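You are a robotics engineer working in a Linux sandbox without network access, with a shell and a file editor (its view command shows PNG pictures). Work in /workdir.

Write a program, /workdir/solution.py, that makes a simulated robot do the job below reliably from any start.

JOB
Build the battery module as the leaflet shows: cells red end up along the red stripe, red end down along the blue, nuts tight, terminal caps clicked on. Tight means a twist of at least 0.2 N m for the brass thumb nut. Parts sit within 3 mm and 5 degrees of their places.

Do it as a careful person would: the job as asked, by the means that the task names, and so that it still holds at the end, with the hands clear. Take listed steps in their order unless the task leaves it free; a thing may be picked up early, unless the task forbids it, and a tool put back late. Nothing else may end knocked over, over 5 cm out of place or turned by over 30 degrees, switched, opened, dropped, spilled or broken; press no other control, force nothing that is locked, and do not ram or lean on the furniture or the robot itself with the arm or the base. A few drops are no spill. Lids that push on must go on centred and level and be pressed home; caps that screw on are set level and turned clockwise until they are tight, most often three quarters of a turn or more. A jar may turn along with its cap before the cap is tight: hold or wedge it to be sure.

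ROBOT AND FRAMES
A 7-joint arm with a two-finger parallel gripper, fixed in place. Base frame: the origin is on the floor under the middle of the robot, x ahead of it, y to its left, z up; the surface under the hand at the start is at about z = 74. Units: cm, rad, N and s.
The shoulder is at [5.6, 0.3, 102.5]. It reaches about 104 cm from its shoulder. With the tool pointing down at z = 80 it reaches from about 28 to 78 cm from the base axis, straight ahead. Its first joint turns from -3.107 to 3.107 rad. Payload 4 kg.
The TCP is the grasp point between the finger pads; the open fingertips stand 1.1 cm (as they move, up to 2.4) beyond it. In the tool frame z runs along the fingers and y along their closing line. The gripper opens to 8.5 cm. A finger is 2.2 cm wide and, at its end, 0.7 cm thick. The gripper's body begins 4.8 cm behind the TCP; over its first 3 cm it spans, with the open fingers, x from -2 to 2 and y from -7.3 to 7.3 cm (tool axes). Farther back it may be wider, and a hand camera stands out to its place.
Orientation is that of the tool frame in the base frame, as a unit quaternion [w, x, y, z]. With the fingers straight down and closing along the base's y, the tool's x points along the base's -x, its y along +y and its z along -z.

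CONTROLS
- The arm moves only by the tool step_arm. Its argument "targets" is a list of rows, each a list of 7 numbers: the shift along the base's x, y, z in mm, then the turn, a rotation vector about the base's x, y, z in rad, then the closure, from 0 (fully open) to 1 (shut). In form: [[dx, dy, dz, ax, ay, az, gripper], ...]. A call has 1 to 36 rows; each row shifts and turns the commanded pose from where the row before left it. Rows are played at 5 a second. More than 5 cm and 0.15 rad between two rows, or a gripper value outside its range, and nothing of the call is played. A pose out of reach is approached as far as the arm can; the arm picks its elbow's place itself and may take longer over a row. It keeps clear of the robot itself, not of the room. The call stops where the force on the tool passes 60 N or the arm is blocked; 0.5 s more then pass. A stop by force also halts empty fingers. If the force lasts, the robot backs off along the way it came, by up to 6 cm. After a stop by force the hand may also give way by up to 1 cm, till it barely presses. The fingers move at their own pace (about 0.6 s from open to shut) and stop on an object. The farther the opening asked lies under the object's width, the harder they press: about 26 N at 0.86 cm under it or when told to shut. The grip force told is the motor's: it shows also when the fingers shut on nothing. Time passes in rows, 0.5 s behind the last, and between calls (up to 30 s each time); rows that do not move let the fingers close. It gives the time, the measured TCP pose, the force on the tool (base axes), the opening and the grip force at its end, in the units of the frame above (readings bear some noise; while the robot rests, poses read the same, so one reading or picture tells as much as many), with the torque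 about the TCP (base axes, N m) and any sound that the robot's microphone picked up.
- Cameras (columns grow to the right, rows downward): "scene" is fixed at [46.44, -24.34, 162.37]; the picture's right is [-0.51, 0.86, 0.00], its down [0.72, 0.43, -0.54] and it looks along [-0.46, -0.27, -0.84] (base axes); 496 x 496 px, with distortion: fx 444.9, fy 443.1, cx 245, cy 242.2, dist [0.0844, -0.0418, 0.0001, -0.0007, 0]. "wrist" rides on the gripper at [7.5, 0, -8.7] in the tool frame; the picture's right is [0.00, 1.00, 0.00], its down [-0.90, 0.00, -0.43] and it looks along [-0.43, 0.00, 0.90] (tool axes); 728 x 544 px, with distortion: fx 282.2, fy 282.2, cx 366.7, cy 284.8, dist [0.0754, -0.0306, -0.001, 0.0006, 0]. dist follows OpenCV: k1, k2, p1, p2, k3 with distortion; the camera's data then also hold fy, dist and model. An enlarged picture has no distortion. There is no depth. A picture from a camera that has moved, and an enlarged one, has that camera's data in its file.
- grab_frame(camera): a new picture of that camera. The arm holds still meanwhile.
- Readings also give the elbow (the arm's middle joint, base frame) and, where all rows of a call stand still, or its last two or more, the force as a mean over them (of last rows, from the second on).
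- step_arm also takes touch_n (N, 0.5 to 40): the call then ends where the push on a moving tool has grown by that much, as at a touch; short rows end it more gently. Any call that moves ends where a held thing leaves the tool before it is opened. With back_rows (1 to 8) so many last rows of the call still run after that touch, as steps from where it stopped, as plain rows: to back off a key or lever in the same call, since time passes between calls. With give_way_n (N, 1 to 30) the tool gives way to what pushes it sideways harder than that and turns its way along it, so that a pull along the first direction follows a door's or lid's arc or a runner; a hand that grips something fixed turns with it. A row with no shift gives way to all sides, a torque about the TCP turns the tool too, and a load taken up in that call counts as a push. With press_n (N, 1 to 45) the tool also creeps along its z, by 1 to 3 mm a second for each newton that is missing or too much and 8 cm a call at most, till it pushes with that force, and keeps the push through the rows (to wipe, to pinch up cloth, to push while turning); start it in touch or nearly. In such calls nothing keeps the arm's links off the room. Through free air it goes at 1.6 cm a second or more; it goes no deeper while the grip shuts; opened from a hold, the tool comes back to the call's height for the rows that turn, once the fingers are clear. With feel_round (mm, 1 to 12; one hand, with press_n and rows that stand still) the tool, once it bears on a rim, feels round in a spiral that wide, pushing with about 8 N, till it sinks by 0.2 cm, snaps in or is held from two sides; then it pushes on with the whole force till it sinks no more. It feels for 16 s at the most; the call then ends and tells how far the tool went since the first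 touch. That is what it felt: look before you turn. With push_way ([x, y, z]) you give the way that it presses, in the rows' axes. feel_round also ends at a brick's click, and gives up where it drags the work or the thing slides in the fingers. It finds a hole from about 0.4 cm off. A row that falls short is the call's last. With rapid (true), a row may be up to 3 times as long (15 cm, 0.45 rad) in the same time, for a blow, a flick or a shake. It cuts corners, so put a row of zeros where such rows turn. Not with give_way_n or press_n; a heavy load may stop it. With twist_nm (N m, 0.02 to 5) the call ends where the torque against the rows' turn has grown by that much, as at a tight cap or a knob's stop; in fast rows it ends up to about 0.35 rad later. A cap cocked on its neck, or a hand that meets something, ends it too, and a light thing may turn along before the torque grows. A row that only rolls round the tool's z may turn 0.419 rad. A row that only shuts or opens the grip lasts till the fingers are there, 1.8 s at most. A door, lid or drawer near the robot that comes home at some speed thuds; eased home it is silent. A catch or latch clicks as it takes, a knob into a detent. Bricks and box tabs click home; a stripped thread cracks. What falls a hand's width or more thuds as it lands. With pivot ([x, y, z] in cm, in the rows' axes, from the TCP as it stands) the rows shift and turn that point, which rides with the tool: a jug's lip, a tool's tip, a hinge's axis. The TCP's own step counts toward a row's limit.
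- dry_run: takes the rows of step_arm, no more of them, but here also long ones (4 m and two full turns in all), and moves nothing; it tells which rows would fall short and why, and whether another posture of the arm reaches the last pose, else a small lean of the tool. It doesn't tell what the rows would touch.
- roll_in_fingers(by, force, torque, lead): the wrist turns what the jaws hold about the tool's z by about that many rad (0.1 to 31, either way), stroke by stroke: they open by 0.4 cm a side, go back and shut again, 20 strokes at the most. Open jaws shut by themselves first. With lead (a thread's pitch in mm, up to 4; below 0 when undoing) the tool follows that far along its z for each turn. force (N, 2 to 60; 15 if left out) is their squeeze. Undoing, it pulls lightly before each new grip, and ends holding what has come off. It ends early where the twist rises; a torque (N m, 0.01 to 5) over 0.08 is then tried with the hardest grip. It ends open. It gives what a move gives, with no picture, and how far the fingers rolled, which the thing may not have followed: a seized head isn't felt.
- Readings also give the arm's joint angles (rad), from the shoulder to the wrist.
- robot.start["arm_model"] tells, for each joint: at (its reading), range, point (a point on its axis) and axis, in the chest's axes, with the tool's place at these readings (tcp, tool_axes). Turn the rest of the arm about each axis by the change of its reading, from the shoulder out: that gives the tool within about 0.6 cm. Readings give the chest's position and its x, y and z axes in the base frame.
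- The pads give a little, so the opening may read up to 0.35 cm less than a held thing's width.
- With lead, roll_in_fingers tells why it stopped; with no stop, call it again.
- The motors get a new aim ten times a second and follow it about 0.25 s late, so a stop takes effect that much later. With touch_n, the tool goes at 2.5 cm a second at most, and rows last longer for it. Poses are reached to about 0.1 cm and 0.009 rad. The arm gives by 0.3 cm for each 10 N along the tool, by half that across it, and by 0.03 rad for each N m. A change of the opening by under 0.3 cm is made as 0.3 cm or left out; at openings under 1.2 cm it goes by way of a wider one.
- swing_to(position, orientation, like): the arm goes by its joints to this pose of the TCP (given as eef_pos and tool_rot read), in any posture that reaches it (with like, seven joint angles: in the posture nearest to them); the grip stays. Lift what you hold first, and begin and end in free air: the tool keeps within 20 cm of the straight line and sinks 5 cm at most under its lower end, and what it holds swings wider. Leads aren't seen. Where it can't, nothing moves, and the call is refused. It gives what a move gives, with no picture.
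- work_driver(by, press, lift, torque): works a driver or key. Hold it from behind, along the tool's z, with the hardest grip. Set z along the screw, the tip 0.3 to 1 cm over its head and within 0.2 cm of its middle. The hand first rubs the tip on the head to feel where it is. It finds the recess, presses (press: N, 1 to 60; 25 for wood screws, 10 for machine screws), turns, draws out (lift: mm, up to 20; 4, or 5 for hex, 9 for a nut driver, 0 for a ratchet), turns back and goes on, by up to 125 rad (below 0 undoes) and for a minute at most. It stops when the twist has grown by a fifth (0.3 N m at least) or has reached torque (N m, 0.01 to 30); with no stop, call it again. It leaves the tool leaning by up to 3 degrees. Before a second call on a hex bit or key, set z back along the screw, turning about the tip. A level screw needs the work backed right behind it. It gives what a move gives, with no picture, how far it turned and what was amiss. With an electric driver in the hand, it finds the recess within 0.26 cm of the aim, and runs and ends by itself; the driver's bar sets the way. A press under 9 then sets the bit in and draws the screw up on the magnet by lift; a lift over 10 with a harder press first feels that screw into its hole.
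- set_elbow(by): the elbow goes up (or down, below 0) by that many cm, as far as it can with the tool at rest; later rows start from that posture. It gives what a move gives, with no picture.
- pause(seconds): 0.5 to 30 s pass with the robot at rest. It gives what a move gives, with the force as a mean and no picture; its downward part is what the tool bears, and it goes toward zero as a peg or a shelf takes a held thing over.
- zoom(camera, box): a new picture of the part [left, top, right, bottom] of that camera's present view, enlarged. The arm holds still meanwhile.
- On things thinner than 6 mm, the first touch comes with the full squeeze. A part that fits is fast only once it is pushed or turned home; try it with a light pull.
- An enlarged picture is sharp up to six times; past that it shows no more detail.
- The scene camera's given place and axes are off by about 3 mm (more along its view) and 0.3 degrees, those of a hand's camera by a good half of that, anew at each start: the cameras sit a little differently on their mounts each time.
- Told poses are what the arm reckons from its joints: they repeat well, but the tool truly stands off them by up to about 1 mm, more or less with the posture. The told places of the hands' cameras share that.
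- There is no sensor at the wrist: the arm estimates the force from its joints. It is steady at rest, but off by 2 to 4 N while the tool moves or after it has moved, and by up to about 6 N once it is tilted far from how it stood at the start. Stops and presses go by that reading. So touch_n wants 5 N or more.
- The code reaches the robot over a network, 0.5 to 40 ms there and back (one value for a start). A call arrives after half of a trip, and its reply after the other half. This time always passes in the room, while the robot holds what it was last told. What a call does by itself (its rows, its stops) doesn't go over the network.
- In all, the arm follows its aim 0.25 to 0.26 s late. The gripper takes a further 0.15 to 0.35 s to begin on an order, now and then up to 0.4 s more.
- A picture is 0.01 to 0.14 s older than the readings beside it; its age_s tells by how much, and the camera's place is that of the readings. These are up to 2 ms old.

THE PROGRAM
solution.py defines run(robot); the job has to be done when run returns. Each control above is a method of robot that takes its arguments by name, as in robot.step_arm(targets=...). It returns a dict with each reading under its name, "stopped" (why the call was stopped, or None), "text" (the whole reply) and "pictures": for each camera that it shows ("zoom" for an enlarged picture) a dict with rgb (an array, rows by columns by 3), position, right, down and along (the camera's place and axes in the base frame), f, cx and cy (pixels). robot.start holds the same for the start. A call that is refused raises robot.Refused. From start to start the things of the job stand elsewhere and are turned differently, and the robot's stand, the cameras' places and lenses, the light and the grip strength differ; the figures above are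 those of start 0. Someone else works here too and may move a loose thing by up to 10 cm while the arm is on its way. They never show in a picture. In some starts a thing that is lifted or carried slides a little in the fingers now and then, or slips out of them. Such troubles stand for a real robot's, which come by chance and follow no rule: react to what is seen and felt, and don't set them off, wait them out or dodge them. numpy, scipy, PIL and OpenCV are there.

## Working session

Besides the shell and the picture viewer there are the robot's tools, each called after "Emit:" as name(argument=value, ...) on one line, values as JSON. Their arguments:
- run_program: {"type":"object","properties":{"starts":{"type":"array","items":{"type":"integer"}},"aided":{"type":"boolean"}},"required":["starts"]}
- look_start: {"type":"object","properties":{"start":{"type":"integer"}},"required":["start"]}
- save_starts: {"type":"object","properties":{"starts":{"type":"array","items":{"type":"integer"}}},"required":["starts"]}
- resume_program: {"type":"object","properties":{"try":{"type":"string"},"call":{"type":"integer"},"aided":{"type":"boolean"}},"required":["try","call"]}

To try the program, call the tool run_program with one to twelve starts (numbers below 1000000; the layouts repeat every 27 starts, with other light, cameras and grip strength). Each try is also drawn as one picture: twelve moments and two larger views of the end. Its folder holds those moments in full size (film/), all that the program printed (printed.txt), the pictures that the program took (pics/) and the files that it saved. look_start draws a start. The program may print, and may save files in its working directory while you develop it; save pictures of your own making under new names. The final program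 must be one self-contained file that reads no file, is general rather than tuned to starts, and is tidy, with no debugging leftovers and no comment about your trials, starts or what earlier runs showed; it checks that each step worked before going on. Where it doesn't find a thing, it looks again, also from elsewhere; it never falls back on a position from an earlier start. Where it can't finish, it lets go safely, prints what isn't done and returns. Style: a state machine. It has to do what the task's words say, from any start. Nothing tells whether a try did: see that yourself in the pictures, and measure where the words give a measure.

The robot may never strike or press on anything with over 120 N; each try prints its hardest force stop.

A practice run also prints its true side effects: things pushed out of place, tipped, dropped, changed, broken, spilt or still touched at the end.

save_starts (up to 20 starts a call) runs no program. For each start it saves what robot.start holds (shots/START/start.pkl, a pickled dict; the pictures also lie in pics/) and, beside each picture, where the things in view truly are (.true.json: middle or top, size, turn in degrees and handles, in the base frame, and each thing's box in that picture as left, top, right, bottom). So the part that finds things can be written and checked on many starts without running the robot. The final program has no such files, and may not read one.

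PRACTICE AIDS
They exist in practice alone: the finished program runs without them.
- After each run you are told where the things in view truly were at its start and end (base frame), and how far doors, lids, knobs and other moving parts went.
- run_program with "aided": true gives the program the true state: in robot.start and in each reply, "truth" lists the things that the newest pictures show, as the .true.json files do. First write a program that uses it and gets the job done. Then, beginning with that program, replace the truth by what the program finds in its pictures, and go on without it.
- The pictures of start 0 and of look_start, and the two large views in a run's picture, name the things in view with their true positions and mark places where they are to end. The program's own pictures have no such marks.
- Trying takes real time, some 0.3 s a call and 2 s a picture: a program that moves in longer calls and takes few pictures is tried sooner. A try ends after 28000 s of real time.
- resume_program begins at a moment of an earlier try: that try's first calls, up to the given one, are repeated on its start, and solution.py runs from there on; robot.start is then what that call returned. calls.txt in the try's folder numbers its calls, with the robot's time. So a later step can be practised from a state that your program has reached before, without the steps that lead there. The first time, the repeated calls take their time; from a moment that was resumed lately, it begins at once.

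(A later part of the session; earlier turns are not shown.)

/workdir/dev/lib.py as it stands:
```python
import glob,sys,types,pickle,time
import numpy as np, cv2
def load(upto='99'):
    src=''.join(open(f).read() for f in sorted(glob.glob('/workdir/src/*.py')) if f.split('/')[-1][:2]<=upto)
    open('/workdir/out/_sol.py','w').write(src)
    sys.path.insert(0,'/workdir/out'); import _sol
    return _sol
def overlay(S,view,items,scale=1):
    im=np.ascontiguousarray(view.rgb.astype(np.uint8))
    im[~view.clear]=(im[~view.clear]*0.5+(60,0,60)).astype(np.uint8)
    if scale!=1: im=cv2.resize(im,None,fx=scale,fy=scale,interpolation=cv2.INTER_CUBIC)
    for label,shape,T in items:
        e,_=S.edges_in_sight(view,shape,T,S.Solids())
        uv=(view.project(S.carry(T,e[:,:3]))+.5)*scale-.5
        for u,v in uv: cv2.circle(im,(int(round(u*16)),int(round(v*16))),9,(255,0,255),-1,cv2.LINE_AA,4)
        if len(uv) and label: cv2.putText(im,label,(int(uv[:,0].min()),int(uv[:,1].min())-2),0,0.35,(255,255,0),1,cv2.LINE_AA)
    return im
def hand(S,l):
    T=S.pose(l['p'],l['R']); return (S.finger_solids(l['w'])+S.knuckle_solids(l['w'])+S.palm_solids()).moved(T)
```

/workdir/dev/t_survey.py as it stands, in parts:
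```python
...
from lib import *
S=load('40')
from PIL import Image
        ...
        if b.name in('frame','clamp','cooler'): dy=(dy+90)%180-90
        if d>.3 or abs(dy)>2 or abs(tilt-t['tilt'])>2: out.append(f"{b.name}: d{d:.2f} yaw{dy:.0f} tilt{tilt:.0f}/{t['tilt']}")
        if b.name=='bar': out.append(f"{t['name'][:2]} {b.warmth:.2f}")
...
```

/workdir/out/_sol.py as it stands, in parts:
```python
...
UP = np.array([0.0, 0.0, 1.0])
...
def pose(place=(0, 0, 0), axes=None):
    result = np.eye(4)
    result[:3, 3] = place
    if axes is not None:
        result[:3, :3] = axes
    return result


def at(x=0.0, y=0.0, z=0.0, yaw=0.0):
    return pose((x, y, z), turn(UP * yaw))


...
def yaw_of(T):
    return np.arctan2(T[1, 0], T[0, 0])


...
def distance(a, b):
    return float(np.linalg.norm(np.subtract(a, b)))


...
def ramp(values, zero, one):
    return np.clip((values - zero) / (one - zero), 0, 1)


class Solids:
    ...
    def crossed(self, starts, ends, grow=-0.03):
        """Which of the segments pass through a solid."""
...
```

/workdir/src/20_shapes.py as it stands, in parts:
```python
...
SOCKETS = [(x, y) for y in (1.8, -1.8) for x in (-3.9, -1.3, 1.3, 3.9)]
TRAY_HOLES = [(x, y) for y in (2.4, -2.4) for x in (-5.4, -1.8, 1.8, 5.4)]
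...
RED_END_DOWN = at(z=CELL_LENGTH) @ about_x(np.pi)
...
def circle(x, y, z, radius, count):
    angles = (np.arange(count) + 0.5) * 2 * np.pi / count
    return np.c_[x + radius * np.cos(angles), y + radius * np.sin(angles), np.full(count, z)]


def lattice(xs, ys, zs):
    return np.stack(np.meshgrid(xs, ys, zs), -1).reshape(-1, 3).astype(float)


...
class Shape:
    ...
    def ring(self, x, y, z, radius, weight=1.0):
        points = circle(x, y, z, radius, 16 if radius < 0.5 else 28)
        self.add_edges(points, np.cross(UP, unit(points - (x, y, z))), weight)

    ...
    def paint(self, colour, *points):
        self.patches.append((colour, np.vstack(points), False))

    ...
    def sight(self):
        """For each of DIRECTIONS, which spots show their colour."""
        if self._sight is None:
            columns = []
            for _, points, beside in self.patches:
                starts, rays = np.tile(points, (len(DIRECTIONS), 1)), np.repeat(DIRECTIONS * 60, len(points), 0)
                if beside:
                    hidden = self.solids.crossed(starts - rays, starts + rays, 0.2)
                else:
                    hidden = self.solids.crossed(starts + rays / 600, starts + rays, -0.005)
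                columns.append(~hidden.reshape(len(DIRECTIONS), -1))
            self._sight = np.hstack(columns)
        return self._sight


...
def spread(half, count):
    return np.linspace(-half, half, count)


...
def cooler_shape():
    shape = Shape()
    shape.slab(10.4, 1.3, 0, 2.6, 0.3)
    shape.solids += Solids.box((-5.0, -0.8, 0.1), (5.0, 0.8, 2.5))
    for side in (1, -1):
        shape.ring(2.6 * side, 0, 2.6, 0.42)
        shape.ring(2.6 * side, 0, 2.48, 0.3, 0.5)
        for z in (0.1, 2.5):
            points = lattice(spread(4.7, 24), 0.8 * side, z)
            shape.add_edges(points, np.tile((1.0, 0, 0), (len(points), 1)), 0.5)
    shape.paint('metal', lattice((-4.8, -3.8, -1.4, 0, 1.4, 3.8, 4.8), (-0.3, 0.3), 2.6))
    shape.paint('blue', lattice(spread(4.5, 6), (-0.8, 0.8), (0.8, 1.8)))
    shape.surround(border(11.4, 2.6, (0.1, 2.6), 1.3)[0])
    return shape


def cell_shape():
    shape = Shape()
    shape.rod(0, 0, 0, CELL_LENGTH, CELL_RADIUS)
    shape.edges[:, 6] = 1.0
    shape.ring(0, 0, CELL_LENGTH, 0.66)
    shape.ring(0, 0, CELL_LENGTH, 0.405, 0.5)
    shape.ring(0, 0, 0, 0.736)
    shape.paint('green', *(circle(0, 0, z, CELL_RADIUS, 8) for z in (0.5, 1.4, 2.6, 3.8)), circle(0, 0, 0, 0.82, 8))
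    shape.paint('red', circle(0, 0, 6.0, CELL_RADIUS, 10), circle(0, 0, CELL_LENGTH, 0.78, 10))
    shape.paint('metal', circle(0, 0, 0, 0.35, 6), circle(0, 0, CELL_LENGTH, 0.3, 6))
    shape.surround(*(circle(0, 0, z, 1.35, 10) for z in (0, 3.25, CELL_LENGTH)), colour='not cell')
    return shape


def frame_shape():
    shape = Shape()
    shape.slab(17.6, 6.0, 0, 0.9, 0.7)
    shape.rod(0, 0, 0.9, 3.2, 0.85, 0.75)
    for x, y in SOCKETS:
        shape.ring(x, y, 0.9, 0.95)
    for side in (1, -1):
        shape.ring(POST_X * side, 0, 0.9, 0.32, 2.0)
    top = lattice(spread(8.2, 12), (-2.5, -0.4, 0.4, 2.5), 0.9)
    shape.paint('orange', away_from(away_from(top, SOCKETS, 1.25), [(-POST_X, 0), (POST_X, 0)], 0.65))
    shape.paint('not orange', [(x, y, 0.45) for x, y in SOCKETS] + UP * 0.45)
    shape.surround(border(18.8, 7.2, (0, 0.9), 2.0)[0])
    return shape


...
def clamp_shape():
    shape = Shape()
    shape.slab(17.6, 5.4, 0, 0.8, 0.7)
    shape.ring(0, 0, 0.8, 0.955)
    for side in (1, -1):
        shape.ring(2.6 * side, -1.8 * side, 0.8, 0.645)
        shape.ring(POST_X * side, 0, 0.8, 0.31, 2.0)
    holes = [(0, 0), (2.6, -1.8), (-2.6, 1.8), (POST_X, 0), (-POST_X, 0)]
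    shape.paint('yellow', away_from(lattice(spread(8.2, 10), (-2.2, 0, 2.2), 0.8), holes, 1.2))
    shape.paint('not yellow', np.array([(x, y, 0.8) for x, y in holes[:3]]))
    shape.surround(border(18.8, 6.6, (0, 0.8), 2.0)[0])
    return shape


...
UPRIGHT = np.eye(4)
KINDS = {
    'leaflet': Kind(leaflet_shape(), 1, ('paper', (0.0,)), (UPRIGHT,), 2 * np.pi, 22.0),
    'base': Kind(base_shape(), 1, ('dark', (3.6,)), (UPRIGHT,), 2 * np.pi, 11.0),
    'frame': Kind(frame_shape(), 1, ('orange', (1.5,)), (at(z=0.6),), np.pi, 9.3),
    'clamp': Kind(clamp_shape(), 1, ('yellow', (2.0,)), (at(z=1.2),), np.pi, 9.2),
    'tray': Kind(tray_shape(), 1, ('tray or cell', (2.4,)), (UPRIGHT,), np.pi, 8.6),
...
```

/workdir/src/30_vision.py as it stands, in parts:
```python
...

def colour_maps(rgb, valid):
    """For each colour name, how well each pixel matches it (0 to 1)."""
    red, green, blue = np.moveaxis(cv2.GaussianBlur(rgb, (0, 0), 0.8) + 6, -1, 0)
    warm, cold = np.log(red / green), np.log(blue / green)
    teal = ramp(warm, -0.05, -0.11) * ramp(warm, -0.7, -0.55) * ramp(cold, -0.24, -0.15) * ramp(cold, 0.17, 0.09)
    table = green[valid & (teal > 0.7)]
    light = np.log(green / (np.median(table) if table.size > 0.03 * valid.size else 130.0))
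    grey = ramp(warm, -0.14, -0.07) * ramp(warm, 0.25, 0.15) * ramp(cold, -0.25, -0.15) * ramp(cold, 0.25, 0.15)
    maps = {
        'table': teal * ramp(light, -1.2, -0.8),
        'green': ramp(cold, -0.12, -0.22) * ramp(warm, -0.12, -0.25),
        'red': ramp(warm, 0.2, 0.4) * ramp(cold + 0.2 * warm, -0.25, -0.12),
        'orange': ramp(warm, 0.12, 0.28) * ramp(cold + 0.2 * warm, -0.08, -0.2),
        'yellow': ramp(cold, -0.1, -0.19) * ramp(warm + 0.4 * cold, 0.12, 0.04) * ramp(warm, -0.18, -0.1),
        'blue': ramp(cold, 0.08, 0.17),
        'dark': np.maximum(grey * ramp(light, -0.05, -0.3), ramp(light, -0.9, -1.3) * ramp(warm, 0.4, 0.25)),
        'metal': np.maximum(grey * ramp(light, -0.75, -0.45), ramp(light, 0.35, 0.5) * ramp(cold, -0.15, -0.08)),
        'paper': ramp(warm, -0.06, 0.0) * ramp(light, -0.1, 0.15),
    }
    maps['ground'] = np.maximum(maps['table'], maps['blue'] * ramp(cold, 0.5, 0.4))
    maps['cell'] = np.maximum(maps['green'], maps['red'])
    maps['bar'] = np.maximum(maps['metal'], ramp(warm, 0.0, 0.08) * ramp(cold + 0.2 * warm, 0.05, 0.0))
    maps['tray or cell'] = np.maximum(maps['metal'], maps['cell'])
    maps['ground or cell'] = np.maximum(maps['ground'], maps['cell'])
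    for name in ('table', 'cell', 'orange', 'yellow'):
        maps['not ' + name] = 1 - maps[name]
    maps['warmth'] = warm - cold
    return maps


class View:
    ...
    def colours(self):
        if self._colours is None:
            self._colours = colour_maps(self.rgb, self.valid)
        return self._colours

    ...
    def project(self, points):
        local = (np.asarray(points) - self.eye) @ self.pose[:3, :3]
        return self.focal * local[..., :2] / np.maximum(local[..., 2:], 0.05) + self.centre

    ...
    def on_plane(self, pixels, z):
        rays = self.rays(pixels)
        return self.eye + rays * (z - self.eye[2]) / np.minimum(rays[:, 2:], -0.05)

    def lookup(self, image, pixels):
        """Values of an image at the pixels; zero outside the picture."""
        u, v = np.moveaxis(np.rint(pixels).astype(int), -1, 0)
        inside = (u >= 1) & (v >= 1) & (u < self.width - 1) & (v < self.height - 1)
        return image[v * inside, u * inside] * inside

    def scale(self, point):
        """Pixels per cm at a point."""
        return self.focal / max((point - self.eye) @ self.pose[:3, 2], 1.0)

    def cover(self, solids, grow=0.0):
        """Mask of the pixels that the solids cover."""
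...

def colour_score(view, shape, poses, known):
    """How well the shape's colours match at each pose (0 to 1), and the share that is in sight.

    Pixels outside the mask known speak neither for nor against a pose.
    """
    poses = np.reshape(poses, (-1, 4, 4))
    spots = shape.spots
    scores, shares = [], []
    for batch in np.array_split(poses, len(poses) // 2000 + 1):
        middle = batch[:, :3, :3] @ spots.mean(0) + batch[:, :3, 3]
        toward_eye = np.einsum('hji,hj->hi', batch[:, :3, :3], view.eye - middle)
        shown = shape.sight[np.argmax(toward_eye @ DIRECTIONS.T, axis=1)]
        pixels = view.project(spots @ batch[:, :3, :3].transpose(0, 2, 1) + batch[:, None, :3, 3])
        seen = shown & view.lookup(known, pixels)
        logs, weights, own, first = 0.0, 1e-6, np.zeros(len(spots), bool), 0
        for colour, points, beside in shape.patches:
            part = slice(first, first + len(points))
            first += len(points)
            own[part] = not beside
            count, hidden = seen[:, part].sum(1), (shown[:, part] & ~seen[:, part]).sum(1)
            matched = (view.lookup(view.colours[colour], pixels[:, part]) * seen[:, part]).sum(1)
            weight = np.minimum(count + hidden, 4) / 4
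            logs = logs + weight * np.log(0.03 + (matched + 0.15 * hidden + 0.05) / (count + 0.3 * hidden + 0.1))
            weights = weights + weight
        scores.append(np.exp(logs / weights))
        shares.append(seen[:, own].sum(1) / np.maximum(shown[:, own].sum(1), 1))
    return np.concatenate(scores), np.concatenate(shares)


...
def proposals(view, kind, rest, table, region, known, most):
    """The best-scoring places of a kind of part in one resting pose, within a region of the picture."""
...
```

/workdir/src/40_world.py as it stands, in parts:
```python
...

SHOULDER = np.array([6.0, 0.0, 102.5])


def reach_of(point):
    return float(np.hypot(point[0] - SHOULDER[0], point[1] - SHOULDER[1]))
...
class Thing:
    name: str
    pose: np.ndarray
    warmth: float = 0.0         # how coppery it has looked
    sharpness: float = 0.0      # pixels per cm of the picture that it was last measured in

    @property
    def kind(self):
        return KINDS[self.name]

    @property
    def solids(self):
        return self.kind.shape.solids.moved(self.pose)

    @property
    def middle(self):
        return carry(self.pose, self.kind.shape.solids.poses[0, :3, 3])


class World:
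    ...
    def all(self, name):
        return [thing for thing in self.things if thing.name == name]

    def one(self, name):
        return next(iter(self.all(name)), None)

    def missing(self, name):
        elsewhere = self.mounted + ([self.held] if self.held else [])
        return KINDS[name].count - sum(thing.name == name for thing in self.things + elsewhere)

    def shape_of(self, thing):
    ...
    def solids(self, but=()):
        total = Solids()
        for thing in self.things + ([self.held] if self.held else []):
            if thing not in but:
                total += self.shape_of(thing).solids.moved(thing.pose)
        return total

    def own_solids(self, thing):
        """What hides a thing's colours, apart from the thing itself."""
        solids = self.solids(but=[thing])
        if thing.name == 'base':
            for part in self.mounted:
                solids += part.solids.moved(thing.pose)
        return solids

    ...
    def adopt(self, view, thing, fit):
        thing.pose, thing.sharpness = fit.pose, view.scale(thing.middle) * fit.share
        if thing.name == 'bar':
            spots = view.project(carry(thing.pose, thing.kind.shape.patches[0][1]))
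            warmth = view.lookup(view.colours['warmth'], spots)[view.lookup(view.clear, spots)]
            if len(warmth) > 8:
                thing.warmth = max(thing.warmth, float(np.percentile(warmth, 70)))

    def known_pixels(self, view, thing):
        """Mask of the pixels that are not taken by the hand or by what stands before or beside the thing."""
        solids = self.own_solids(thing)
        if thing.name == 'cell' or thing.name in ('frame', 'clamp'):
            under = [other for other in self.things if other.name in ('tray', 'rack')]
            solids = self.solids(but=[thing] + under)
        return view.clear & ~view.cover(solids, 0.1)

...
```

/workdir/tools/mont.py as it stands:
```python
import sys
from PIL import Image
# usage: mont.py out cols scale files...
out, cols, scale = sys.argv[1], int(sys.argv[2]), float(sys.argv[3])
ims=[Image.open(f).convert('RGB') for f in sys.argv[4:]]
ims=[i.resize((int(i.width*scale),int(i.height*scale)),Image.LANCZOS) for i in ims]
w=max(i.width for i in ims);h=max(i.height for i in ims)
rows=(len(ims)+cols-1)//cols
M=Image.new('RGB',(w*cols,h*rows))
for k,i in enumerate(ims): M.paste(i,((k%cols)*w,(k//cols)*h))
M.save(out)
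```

```bash
cd /workdir && python - <<'E'
import re
def sub(f,a,b,n=1):
    s=open(f).read(); assert a in s,(f,a); open(f,'w').write(s.replace(a,b) if n==0 else s.replace(a,b,n))
f='src/30_vision.py'
s=open(f).read()
i=s.index('def colour_maps'); j=s.index("    maps['ground'] =")
s=s[:i]+'''def colour_maps(rgb, valid):
    """For each colour name, how well each pixel matches it (0 to 1).

    The table's teal serves as the reference for colour cast and brightness.
    """
    red, green, blue = np.moveaxis(cv2.GaussianBlur(rgb, (0, 0), 0.6) + 6, -1, 0)
    warm, cold = np.log(red / green), np.log(blue / green)
    table = valid & (np.abs(warm + 0.3) < 0.15) & (np.abs(cold + 0.02) < 0.12) & (green > 60)
    level = 130.0
    if table.mean() > 0.05:
        warm, cold = warm - np.median(warm[table]) - 0.28, cold - np.median(cold[table]) - 0.015
        share, total = (cv2.resize(cv2.GaussianBlur(image[::4, ::4].astype(np.float32), (0, 0), 7), green.shape[::-1])
                        for image in (table, table * green))
        level = (total + 0.02 * np.median(green[table])) / (share + 0.02)
    light = np.log(green / level)
    grey = ramp(warm, -0.19, -0.11) * ramp(warm, 0.25, 0.15) * ramp(cold, -0.2, -0.12) * ramp(cold, 0.16, 0.09)
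    teal = ramp(warm, -0.1, -0.17) * ramp(warm, -0.75, -0.6) * ramp(cold, -0.17, -0.1) * ramp(cold, 0.12, 0.06)
    maps = {
        'table': teal * ramp(light, -0.9, -0.55) * ramp(light, 0.45, 0.3),
        'green': ramp(cold, -0.08, -0.17) * ramp(warm, -0.1, -0.22),
        'red': ramp(warm, 0.12, 0.3) * ramp(cold + 0.2 * warm, -0.25, -0.12),
        'orange': ramp(warm, 0.1, 0.22) * ramp(cold + 0.2 * warm, -0.08, -0.2),
        'yellow': ramp(cold, -0.08, -0.15) * ramp(warm + 0.4 * cold, 0.12, 0.04) * ramp(warm, -0.2, -0.1),
        'blue': ramp(cold, 0.03, 0.09),
        'dark': np.maximum(grey * ramp(light, -0.05, -0.25), ramp(light, -0.4, -0.65) * ramp(warm, 0.3, 0.2)
                           * ramp(np.abs(cold), 0.25, 0.15)),
        'metal': np.maximum(grey * ramp(light, -0.6, -0.35), ramp(light, 0.25, 0.4) * ramp(cold, -0.16, -0.1)),
        'paper': ramp(warm, -0.09, -0.03) * ramp(light, -0.15, 0.1),
    }
'''+s[j:]
s=s.replace("    for name in ('table', 'cell', 'orange', 'yellow'):","    for name in ('table', 'cell'):")
s=s.replace('''def colour_score(view, shape, poses, known):
    """How well the shape's colours match at each pose (0 to 1), and the share that is in sight.

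    Pixels outside the mask known speak neither for nor against a pose.
    """''','''def colour_score(view, shape, poses, known, blockers=None):
    """How well the shape's colours match at each pose (0 to 1), and the share that is in sight.

    Pixels outside the mask known speak neither for nor against a pose. With blockers,
    the part's own spots count wherever those do not hide them.
    """''')
s=s.replace('''    spots = shape.spots
    scores, shares''','''    spots = shape.spots
    own = np.concatenate([[not beside] * len(points) for _, points, beside in shape.patches])
    scores, shares''')
s=s.replace('''        pixels = view.project(spots @ batch[:, :3, :3].transpose(0, 2, 1) + batch[:, None, :3, 3])
        seen = shown & view.lookup(known, pixels)
        logs, weights, own, first = 0.0, 1e-6, np.zeros(len(spots), bool), 0
        for colour, points, beside in shape.patches:
            part = slice(first, first + len(points))
            first += len(points)
            own[part] = not beside
''','''        places = spots @ batch[:, :3, :3].transpose(0, 2, 1) + batch[:, None, :3, 3]
        pixels = view.project(places)
        seen = view.lookup(known, pixels)
        if blockers is not None:
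            hidden = (blockers + view.hand).crossed(places.reshape(-1, 3), view.eye).reshape(seen.shape)
            seen = np.where(own, view.lookup(view.valid, pixels) & ~hidden, seen)
        seen &= shown
        logs, weights, first = 0.0, 1e-6, 0
        for colour, points, _ in shape.patches:
            part = slice(first, first + len(points))
            first += len(points)
''')
s=s.replace("weight = np.minimum(count + hidden, 4) / 4","weight = np.minimum(count + 0.3 * hidden, 4) / 4")
open(f,'w').write(s)
f='src/20_shapes.py'
sub(f,"hidden = self.solids.crossed(starts + rays / 600, starts + rays, -0.005)","hidden = self.solids.crossed(starts + rays / 120, starts + rays, 0.15)")
sub(f,"    shape.paint('not orange', [(x, y, 0.45) for x, y in SOCKETS] + UP * 0.45)\n","")
sub(f,"    shape.paint('not yellow', np.array([(x, y, 0.8) for x, y in holes[:3]]))\n","")
sub(f,"    shape.paint('blue', lattice(spread(4.5, 6), (-0.8, 0.8), (0.8, 1.8)))\n","")
sub(f,"shape.ring(2.6 * side, 0, 2.6, 0.42)","shape.ring(2.6 * side, 0, 2.6, 0.42, 2.0)")
sub(f,"for z in (0.5, 1.4, 2.6, 3.8)), circle(0, 0, 0, 0.82, 8))","for z in (0.5, 1.4, 2.6, 3.8)))\n    shape.paint('not red', circle(0, 0, 0, 0.8, 8))")
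sub('src/30_vision.py',"for name in ('table', 'cell'):","for name in ('table', 'cell', 'red'):")
f='src/40_world.py'
s=open(f).read()
i=s.index('    def known_pixels'); 
s=s[:i]+'''    def judge(self, view, thing, T):
        """Colour score of a thing at a pose, and the share of it that is in sight."""
        others = self.own_solids(thing)
        known = view.clear & ~view.cover(others, 0.1)
        (score,), (share,) = colour_score(view, thing.kind.shape, T, known, others)
        return score, share

    def confirm(self, view, thing):
        """Measures a thing anew. True: it is there; False: it is gone; None: the picture can't tell."""
        score, share = self.judge(view, thing, thing.pose)
        if share < 0.35:
            return None
        fit = self.measure(view, thing, 0.35, self.solids(but=[thing]))
        fitted, _ = self.judge(view, thing, fit.pose)
        if fitted > 0.6 and fit.support > 0.3:
            moved = distance(fit.pose[:3, 3], thing.pose[:3, 3]) > 0.4 and fitted > score + 0.05
            if moved or view.scale(thing.middle) * fit.share > 0.7 * thing.sharpness:
                self.adopt(view, thing, fit)
            return True
        return False if max(score, fitted) < 0.5 and share > 0.5 else None

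    # ---- the whole picture

    def table_region(self, view):
        """Mask of the table top within the arm's working range."""
        table = ((view.colours['table'] > 0.6) & view.clear).astype(np.uint8)
        table = cv2.morphologyEx(table, cv2.MORPH_OPEN, np.ones((9, 9), np.uint8))
        region = np.zeros_like(table)
        if table.any():
            cv2.fillConvexPoly(region, cv2.convexHull(cv2.findNonZero(table)), 1)
        return (region > 0) & view.clear

    def candidates(self, view, name, region):
        """Poses at which a missing thing may be."""
        kind = KINDS[name]
        known = view.clear & ~view.cover(self.solids(), 0.1)
        starts = [start for rest in kind.rests
                  for start in proposals(view, kind, rest, self.table, region & known, known, self.missing(name) + 2)]
        if name == 'cell' and self.one('tray'):
            holes = [self.one('tray').pose @ at(x, y, 0.4) for x, y in TRAY_HOLES]
            starts += [hole @ rest for hole in holes for rest in (UPRIGHT, RED_END_DOWN)
                       if all(distance(cell.middle[:2], hole[:2, 3]) > 1.5 for cell in self.all('cell'))]
        return starts

    def seek(self, view, names, region):
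        """Looks for missing things; of the names given, the one that fits a place best gets it."""
        found = []
        for name in filter(self.missing, names):
            for start in self.candidates(view, name, region):
                thing = Thing(name, start)
                fit = self.measure(view, thing, 0.8 if name == 'frame' else 0.25, self.solids())
                score, share = self.judge(view, thing, fit.pose)
                if score > 0.65 and fit.support > 0.3 and share > (0.25 if name in ('leaflet', 'rack') else 0.45):
                    self.adopt(view, thing, fit)
                    found.append((score + fit.support, thing))
        for _, thing in sorted(found, key=lambda entry: -entry[0]):
            apart = all(distance(thing.middle[:2], other.middle[:2]) > 1.5 for other in self.things)
            if apart and self.missing(thing.name):
                self.things.append(thing)

    def update(self, view):
        """Checks what is known against a picture and looks for what is missing."""
        for thing in list(self.things):
            if self.confirm(view, thing) is False:
                self.things.remove(thing)
        region = self.table_region(view)
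        for names in SEARCH_ORDER:
            self.seek(view, names, region)
'''
s=s.replace("SHOULDER = np.array([6.0, 0.0, 102.5])\n","""SHOULDER = np.array([6.0, 0.0, 102.5])
SEARCH_ORDER = (['leaflet'], ['base'], ['frame'], ['clamp'], ['tray'], ['cell'], ['cooler', 'bar'], ['nut'],
                ['red cap'], ['rack'], ['black cap'])
""")
open(f,'w').write(s)
E
cat >> dev/lib.py <<'E'
def sub(f,a,b):
    f='/workdir/src/'+f if '/' not in f else f
    s=open(f).read(); assert s.count(a)==1,(f,s.count(a),a); open(f,'w').write(s.replace(a,b))
def between(f,a,b,new):
    f='/workdir/src/'+f if '/' not in f else f
    s=open(f).read(); assert s.count(a)==1,(f,s.count(a),a); i=s.index(a); j=s.index(b,i+1) if b else len(s)
    open(f,'w').write(s[:i]+new+s[j:])
def trace(S):
    W=S.World; m=W.measure
    def measure(self,view,thing,slack,bl):
        f=m(self,view,thing,slack,bl)
        if thing.name in TR:
            sc,sh=self.judge(view,thing,f.pose)
            print('    ',thing.name,'known' if thing in self.things else 'new',np.round(f.pose[:3,3],1),'up%.1f yaw%.0f'%(f.pose[2,2],np.degrees(S.yaw_of(f.pose))),'col %.2f share %.2f sup %.2f'%(sc,sh,f.support))
        return f
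    W.measure=measure
import os
TR=os.environ.get('TR','').split(',')
E
sed -i "s/^S=load('40')/S=load('40'); trace(S)/; s/if d>.3 or/if d>.7 or/" dev/t_survey.py; TR=leaflet,rack python dev/t_survey.py 0 2 3 7 9 10
```

```text
     leaflet new [ -7.1 -43.3  74. ] up1.0 yaw93 col 1.02 share 0.00 sup 0.08
     leaflet new [-12.7 -67.1  74. ] up1.0 yaw62 col 1.02 share 0.00 sup 0.07
     leaflet new [-11.3 -57.2  74. ] up1.0 yaw78 col 1.02 share 0.00 sup 0.10
     rack new [-17.3 -61.9  74. ] up1.0 yaw96 col 0.44 share 0.62 sup 0.08
     rack new [-28.5 -65.6  74. ] up1.0 yaw99 col 0.40 share 0.21 sup 0.45
     rack new [-28.7 -63.   74. ] up1.0 yaw100 col 0.40 share 0.21 sup 0.07
0 1 2.0 {'leaflet': 1, 'cell': 5, 'rack': 1}
     leaflet new [ 38.2 -60.7  74. ] up1.0 yaw104 col 1.02 share 0.00 sup 0.05
     leaflet new [ 18.2 -76.7  74. ] up1.0 yaw3 col 1.02 share 0.00 sup 0.38
     leaflet new [  8.5 -77.9  74. ] up1.0 yaw-3 col 1.02 share 0.00 sup 0.37
     rack new [-30. -62.  74.] up1.0 yaw103 col 0.62 share 0.14 sup 0.37
     rack new [-17.6 -60.5  74. ] up1.0 yaw110 col 0.57 share 0.59 sup 0.23
     rack new [-17.8 -59.3  74. ] up1.0 yaw106 col 0.47 share 0.66 sup 0.20
0 3 1.0 {'leaflet': 1, 'rack': 1}
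    ['cooler: d42.53 yaw54 tilt0/0', 'ni 0.09', 'co 0.90']
     leaflet new [ 18.1 -60.4  74. ] up1.0 yaw85 col 1.02 share 0.00 sup 0.03
     leaflet new [ 29.3 -56.3  74. ] up1.0 yaw45 col 1.02 share 0.00 sup 0.13
     leaflet new [ 39.9 -50.6  74. ] up1.0 yaw159 col 1.02 share 0.00 sup 0.18
     rack new [ 32.4 -72.9  74. ] up1.0 yaw37 col 0.62 share 0.24 sup 0.86
     rack new [ 63.6 -41.4  74. ] up1.0 yaw163 col 0.57 share 0.34 sup 0.13
     rack new [ 37.  -69.5  74. ] up1.0 yaw155 col 0.38 share 0.41 sup 0.25
2 1 1.6 {'leaflet': 1, 'cell': 6, 'rack': 1}
     leaflet new [ 60.7 -41.9  74. ] up1.0 yaw2 col 1.02 share 0.00 sup 0.11
     leaflet new [ 55.4 -19.6  74. ] up1.0 yaw-155 col 1.02 share 0.00 sup 0.07
     leaflet new [ 62.8 -61.8  74. ] up1.0 yaw43 col 1.02 share 0.00 sup 0.00
     rack new [ 32.9 -72.9  74. ] up1.0 yaw37 col 0.80 share 0.45 sup 0.83
     rack new [103.8 -27.1  74. ] up1.0 yaw48 col 0.57 share 0.48 sup 0.17
     rack new [101.3 -30.3  74. ] up1.0 yaw44 col 0.63 share 0.69 sup 0.16
2 3 1.0 {'leaflet': 1, 'cell': 2}
    ['cooler: d40.58 yaw7 tilt0/0', 'cell: d3.96 yaw0 tilt0/180', 'cell: d3.25 yaw0 tilt0/180', 'bar: d23.84 yaw-145 tilt0/0', 'ni 0.87', 'co 0.87', 'red cap: d1.03 yaw0 tilt0/0']
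     leaflet new [ 22.4 -46.7  74. ] up1.0 yaw-47 col 1.02 share 0.00 sup 0.12
     leaflet new [ 17.  -59.7  74. ] up1.0 yaw-3 col 1.02 share 0.00 sup 0.08
     leaflet new [ 43.7 -57.8  74. ] up1.0 yaw14 col 1.02 share 0.00 sup 0.15
     rack new [ 29.7 -69.4  74. ] up1.0 yaw37 col 0.95 share 0.72 sup 0.85
     rack new [   8.  -103.8   74. ] up1.0 yaw49 col 0.53 share 0.39 sup 0.14
     rack new [ 21.1 -67.9  74. ] up1.0 yaw128 col 0.61 share 1.00 sup 0.23
3 1 2.3 {'leaflet': 1}
     leaflet new [ 45.5 -28.8  74. ] up1.0 yaw-34 col 1.01 share 0.00 sup 0.14
     leaflet new [ 60.5 -40.5  74. ] up1.0 yaw12 col 1.02 share 0.00 sup 0.23
     leaflet new [ 65.7 -52.6  74. ] up1.0 yaw23 col 1.02 share 0.00 sup 0.66
3 3 0.5 {'leaflet': 1}
    ['ni 0.06', 'bar: d8.59 yaw-166 tilt0/0', 'co 0.06']
     leaflet new [ 48.9 -39.6  74. ] up1.0 yaw-73 col 1.02 share 0.00 sup 0.12
     leaflet new [ 40.1 -48.2  74. ] up1.0 yaw43 col 1.02 share 0.00 sup 0.12
     leaflet new [56.5 11.6 74. ] up1.0 yaw88 col 1.02 share 0.00 sup 0.26
     rack new [ 67.3 -36.7  74. ] up1.0 yaw93 col 0.77 share 0.66 sup 0.83
     rack new [ 67.5 -29.7  74. ] up1.0 yaw2 col 0.24 share 0.59 sup 0.22
     rack new [ 65.6 -43.3  74. ] up1.0 yaw-6 col 0.52 share 0.38 sup 0.17
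7 1 2.0 {'leaflet': 1, 'cell': 2}
     rack known [ 67.2 -36.6  74. ] up1.0 yaw93 col 0.84 share 0.41 sup 0.95
     leaflet new [67.8 25.4 74. ] up1.0 yaw163 col 1.02 share 0.00 sup 0.13
     leaflet new [83.2 -0.4 74. ] up1.0 yaw71 col 1.02 share 0.00 sup 0.34
     leaflet new [83.8  8.8 74. ] up1.0 yaw83 col 1.02 share 0.00 sup 0.47
7 3 0.8 {'leaflet': 1}
    ['ni 0.04', 'co 0.95']
     leaflet new [ 25.7 -52.7  74. ] up1.0 yaw158 col 0.99 share 0.00 sup 0.22
     leaflet new [-35.3 -45.3  74. ] up1.0 yaw-171 col 1.02 share 0.00 sup 0.08
     leaflet new [-11.8 -59.4  74. ] up1.0 yaw-44 col 1.02 share 0.00 sup 0.19
     rack new [-21.9 -65.4  74. ] up1.0 yaw-177 col 0.96 share 0.72 sup 0.88
     rack new [-67.5 -71.9  74. ] up1.0 yaw153 col 0.85 share 0.41 sup 0.16
     rack new [-62.8 -75.9  74. ] up1.0 yaw90 col 0.72 share 0.45 sup 0.31
9 1 2.3 {'leaflet': 1}
     leaflet new [  2.9 -50.5  74. ] up1.0 yaw1 col 1.02 share 0.00 sup 0.17
     leaflet new [ 17.1 -65.7  74. ] up1.0 yaw-38 col 0.86 share 0.00 sup 0.35
     leaflet new [ 13.7 -76.6  74. ] up1.0 yaw-20 col 1.02 share 0.00 sup 0.46
9 3 0.5 {'leaflet': 1}
    ['ni 0.10', 'bar: d16.74 yaw-15 tilt0/0', 'co 0.10']
     leaflet new [  8.4 -58.7  74. ] up1.0 yaw5 col 1.02 share 0.00 sup 0.09
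     leaflet new [  8.5 -68.4  74. ] up1.0 yaw30 col 1.02 share 0.00 sup 0.07
     leaflet new [ -3.6 -65.1  74. ] up1.0 yaw-102 col 1.02 share 0.00 sup 0.06
     rack new [ 26.3 -80.   74. ] up1.0 yaw53 col 0.90 share 0.66 sup 0.90
     rack new [ 24.9 -71.5  74. ] up1.0 yaw144 col 0.68 share 0.72 sup 0.34
     rack new [ 21.7 -84.6  74. ] up1.0 yaw144 col 0.59 share 0.31 sup 0.09
10 1 1.7 {'leaflet': 1, 'cell': 5, 'cooler': 1, 'nut': 1}
     rack known [ 26.6 -79.2  74. ] up1.0 yaw53 col 0.80 share 0.66 sup 0.83
     leaflet new [ 66.2 -36.1  74. ] up1.0 yaw134 col 1.02 share 0.00 sup 0.12
     leaflet new [ 60.2 -65.9  74. ] up1.0 yaw36 col 1.02 share 0.00 sup 0.00
     leaflet new [ 64.9 -47.5  74. ] up1.0 yaw56 col 1.02 share 0.00 sup 0.21
10 3 1.1 {'leaflet': 1}
    ['cooler: d0.79 yaw-0 tilt0/0', 'cell: d0.70 yaw0 tilt0/0', 'cell: d0.85 yaw0 tilt180/180', 'ni 0.07', 'co 0.90']
```

```bash
cd /workdir && python - <<'E'
import sys; sys.path.insert(0,'dev')
from lib import *
sub('30_vision.py',"scores.append(np.exp(logs / weights))","scores.append(np.exp(logs / weights) * (shown[:, own].sum(1) >= 4))")
sub('40_world.py',"    sharpness: float = 0.0 ","    merit: float = 0.0          # how well it matched when last seen\n    sharpness: float = 0.0 ")
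sub('40_world.py','''    def missing(self, name):
        elsewhere = self.mounted + ([self.held] if self.held else [])
        return KINDS[name].count - sum(thing.name == name for thing in self.things + elsewhere)
''','''    def expected(self, name):
        """How many things of a kind should be on the table."""
        return KINDS[name].count - sum(thing.name == name for thing in self.mounted + [self.held] if thing)

    def missing(self, name):
        return max(0, self.expected(name) - len(self.all(name)))
''')
sub('40_world.py','''        if fitted > 0.6 and fit.support > 0.3:
''','''        if fitted > 0.6 and fit.support > 0.4:
            thing.merit = max(thing.merit, fitted + fit.support)
''')
sub('40_world.py',"return False if max(score, fitted) < 0.5 and share > 0.5 else None","return False if share > 0.5 and (max(score, fitted) < 0.5 or fit.support < 0.25) else None")
between('40_world.py','    def seek(self',None,'''    def seek(self, view, names, region, unseen):
        """Looks for things where the picture shows something unknown; the best match gets the place.

        A thing too many takes the place of a known one that was not seen in this picture.
        """
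        found = []
        for name in filter(self.expected, names):
            for start in self.candidates(view, name, region):
                thing = Thing(name, start)
                fit = self.measure(view, thing, 0.8 if name == 'frame' else 0.25, self.solids())
                score, share = self.judge(view, thing, fit.pose)
                if score > 0.65 and fit.support > 0.45 and share > (0.25 if name in ('leaflet', 'rack') else 0.45):
                    self.adopt(view, thing, fit)
                    thing.merit = score + fit.support
                    found.append(thing)
        for thing in sorted(found, key=lambda thing: -thing.merit):
            if any(distance(thing.middle[:2], other.middle[:2]) < 1.5 for other in self.things
                   if other.name not in ('tray', 'rack')):
                continue
            self.things.append(thing)
            if len(self.all(thing.name)) > self.expected(thing.name):
                self.things.remove(min(self.all(thing.name), key=lambda other: other.merit - (
                    0.1 + 0.3 * (distance(other.middle, thing.middle) < 14) if other in unseen else 0)))

    def update(self, view):
        """Checks what is known against a picture and takes in what is new."""
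        unseen = []
        for thing in list(self.things):
            there = self.confirm(view, thing)
            if there is None:
                unseen.append(thing)
            elif not there:
                self.things.remove(thing)
        region = self.table_region(view)
        for names in SEARCH_ORDER:
            self.seek(view, names, region, unseen)
''')
sub('40_world.py',"known, self.missing(name) + 2)]","known, self.missing(name) + 1)]")
sub('40_world.py','''        return (region > 0) & view.clear
''','''        v, u = np.nonzero(region)
        region[v, u] = np.linalg.norm(view.on_plane(np.c_[u, v], self.table)[:, :2] - SHOULDER[:2], axis=1) < 104
        return (region > 0) & view.clear
''')
E
TR=leaflet python dev/t_survey.py 0 2 3 7 9 10;  python tools/mont.py out/a.png 2 1 out/sv0_1.png out/sv2_1.png out/sv9_0.png out/sv10_1.png
```

```text
     leaflet new [  6.8 -78.3  74. ] up1.0 yaw-177 col 0.92 share 0.84 sup 0.99
     leaflet new [ 15.9 -77.9  74. ] up1.0 yaw-178 col 0.58 share 0.66 sup 0.80
0 1 1.6 {'cell': 5, 'cooler': 1}
     leaflet known [  6.8 -78.1  74. ] up1.0 yaw-177 col 0.97 share 0.87 sup 0.96
     leaflet new [-38.1 -57.3  74. ] up1.0 yaw102 col 0.67 share 0.03 sup 0.02
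0 3 1.2 {}
    ['ni 0.09', 'co 0.90']
     leaflet new [ 59.3 -64.9  74. ] up1.0 yaw-133 col 0.86 share 0.49 sup 0.96
     leaflet new [ 52.7 -87.6  74. ] up1.0 yaw-43 col 0.81 share 0.52 sup 0.49
2 1 1.3 {'cell': 5, 'cooler': 1, 'rack': 1}
     leaflet known [ 59.  -64.9  74. ] up1.0 yaw-133 col 0.96 share 0.77 sup 0.91
     leaflet new [ 96.9 -37.5  74. ] up1.0 yaw-130 col 0.70 share 0.34 sup 0.61
2 3 1.3 {'cell': 1}
    ['cell: d3.25 yaw0 tilt0/180', 'ni 0.09', 'co 0.87', 'red cap: d1.03 yaw0 tilt0/0']
     leaflet new [ 64.4 -56.4  74. ] up1.0 yaw-130 col 0.97 share 0.87 sup 0.97
     leaflet new [ 60.  -61.6  74. ] up1.0 yaw-130 col 0.77 share 0.82 sup 0.70
3 1 1.6 {}
     leaflet known [ 64.1 -56.7  74. ] up1.0 yaw-130 col 0.94 share 0.87 sup 0.99
     leaflet new [34.2 -0.6 74. ] up1.0 yaw45 col 0.53 share 0.33 sup 0.76
3 3 0.8 {}
    ['ni 0.06', 'bar: d0.28 yaw179 tilt0/0', 'co 0.95']
     leaflet new [82.7 -5.  74. ] up1.0 yaw-93 col 0.97 share 0.92 sup 0.99
     leaflet new [83.5 10.3 74. ] up1.0 yaw-93 col 0.58 share 0.70 sup 0.76
7 1 1.5 {'cell': 2}
     leaflet known [82.7 -5.1 74. ] up1.0 yaw-93 col 0.98 share 0.92 sup 0.99
     leaflet new [91.1 34.3 74. ] up1.0 yaw-77 col 0.61 share 0.05 sup 0.33
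7 3 1.1 {}
    ['ni 0.04', 'bar: d0.20 yaw180 tilt0/0', 'co 0.47']
     leaflet new [  9.2 -76.8  74. ] up1.0 yaw-179 col 0.98 share 0.93 sup 0.95
     leaflet new [ 16.9 -76.7  74. ] up1.0 yaw-180 col 0.77 share 0.95 sup 0.65
9 1 1.7 {'cell': 1}
     leaflet known [  9.  -76.7  74. ] up1.0 yaw-179 col 0.97 share 0.90 sup 0.99
     leaflet new [-12.8 -79.2  74. ] up1.0 yaw-173 col 0.67 share 0.08 sup 0.52
9 3 0.9 {'cell': 1}
    ['cell: d20.53 yaw0 tilt0/0', 'ni 0.10', 'co 0.89']
     leaflet new [ 58.9 -66.9  74. ] up1.0 yaw-138 col 0.87 share 0.51 sup 0.96
     leaflet new [ 53.2 -72.1  74. ] up1.0 yaw-138 col 0.79 share 0.64 sup 0.75
10 1 1.3 {'cell': 5, 'cooler': 1, 'nut': 1}
     leaflet known [ 59.  -66.6  74. ] up1.0 yaw-138 col 0.89 share 0.64 sup 0.92
     leaflet new [ 92.8 -43.9  74. ] up1.0 yaw-130 col 0.78 share 0.21 sup 0.90
10 3 1.3 {}
    ['cooler: d0.79 yaw-0 tilt0/0', 'cell: d0.70 yaw0 tilt0/0', 'cell: d0.85 yaw0 tilt180/180', 'ni 0.07', 'co 0.90']
```

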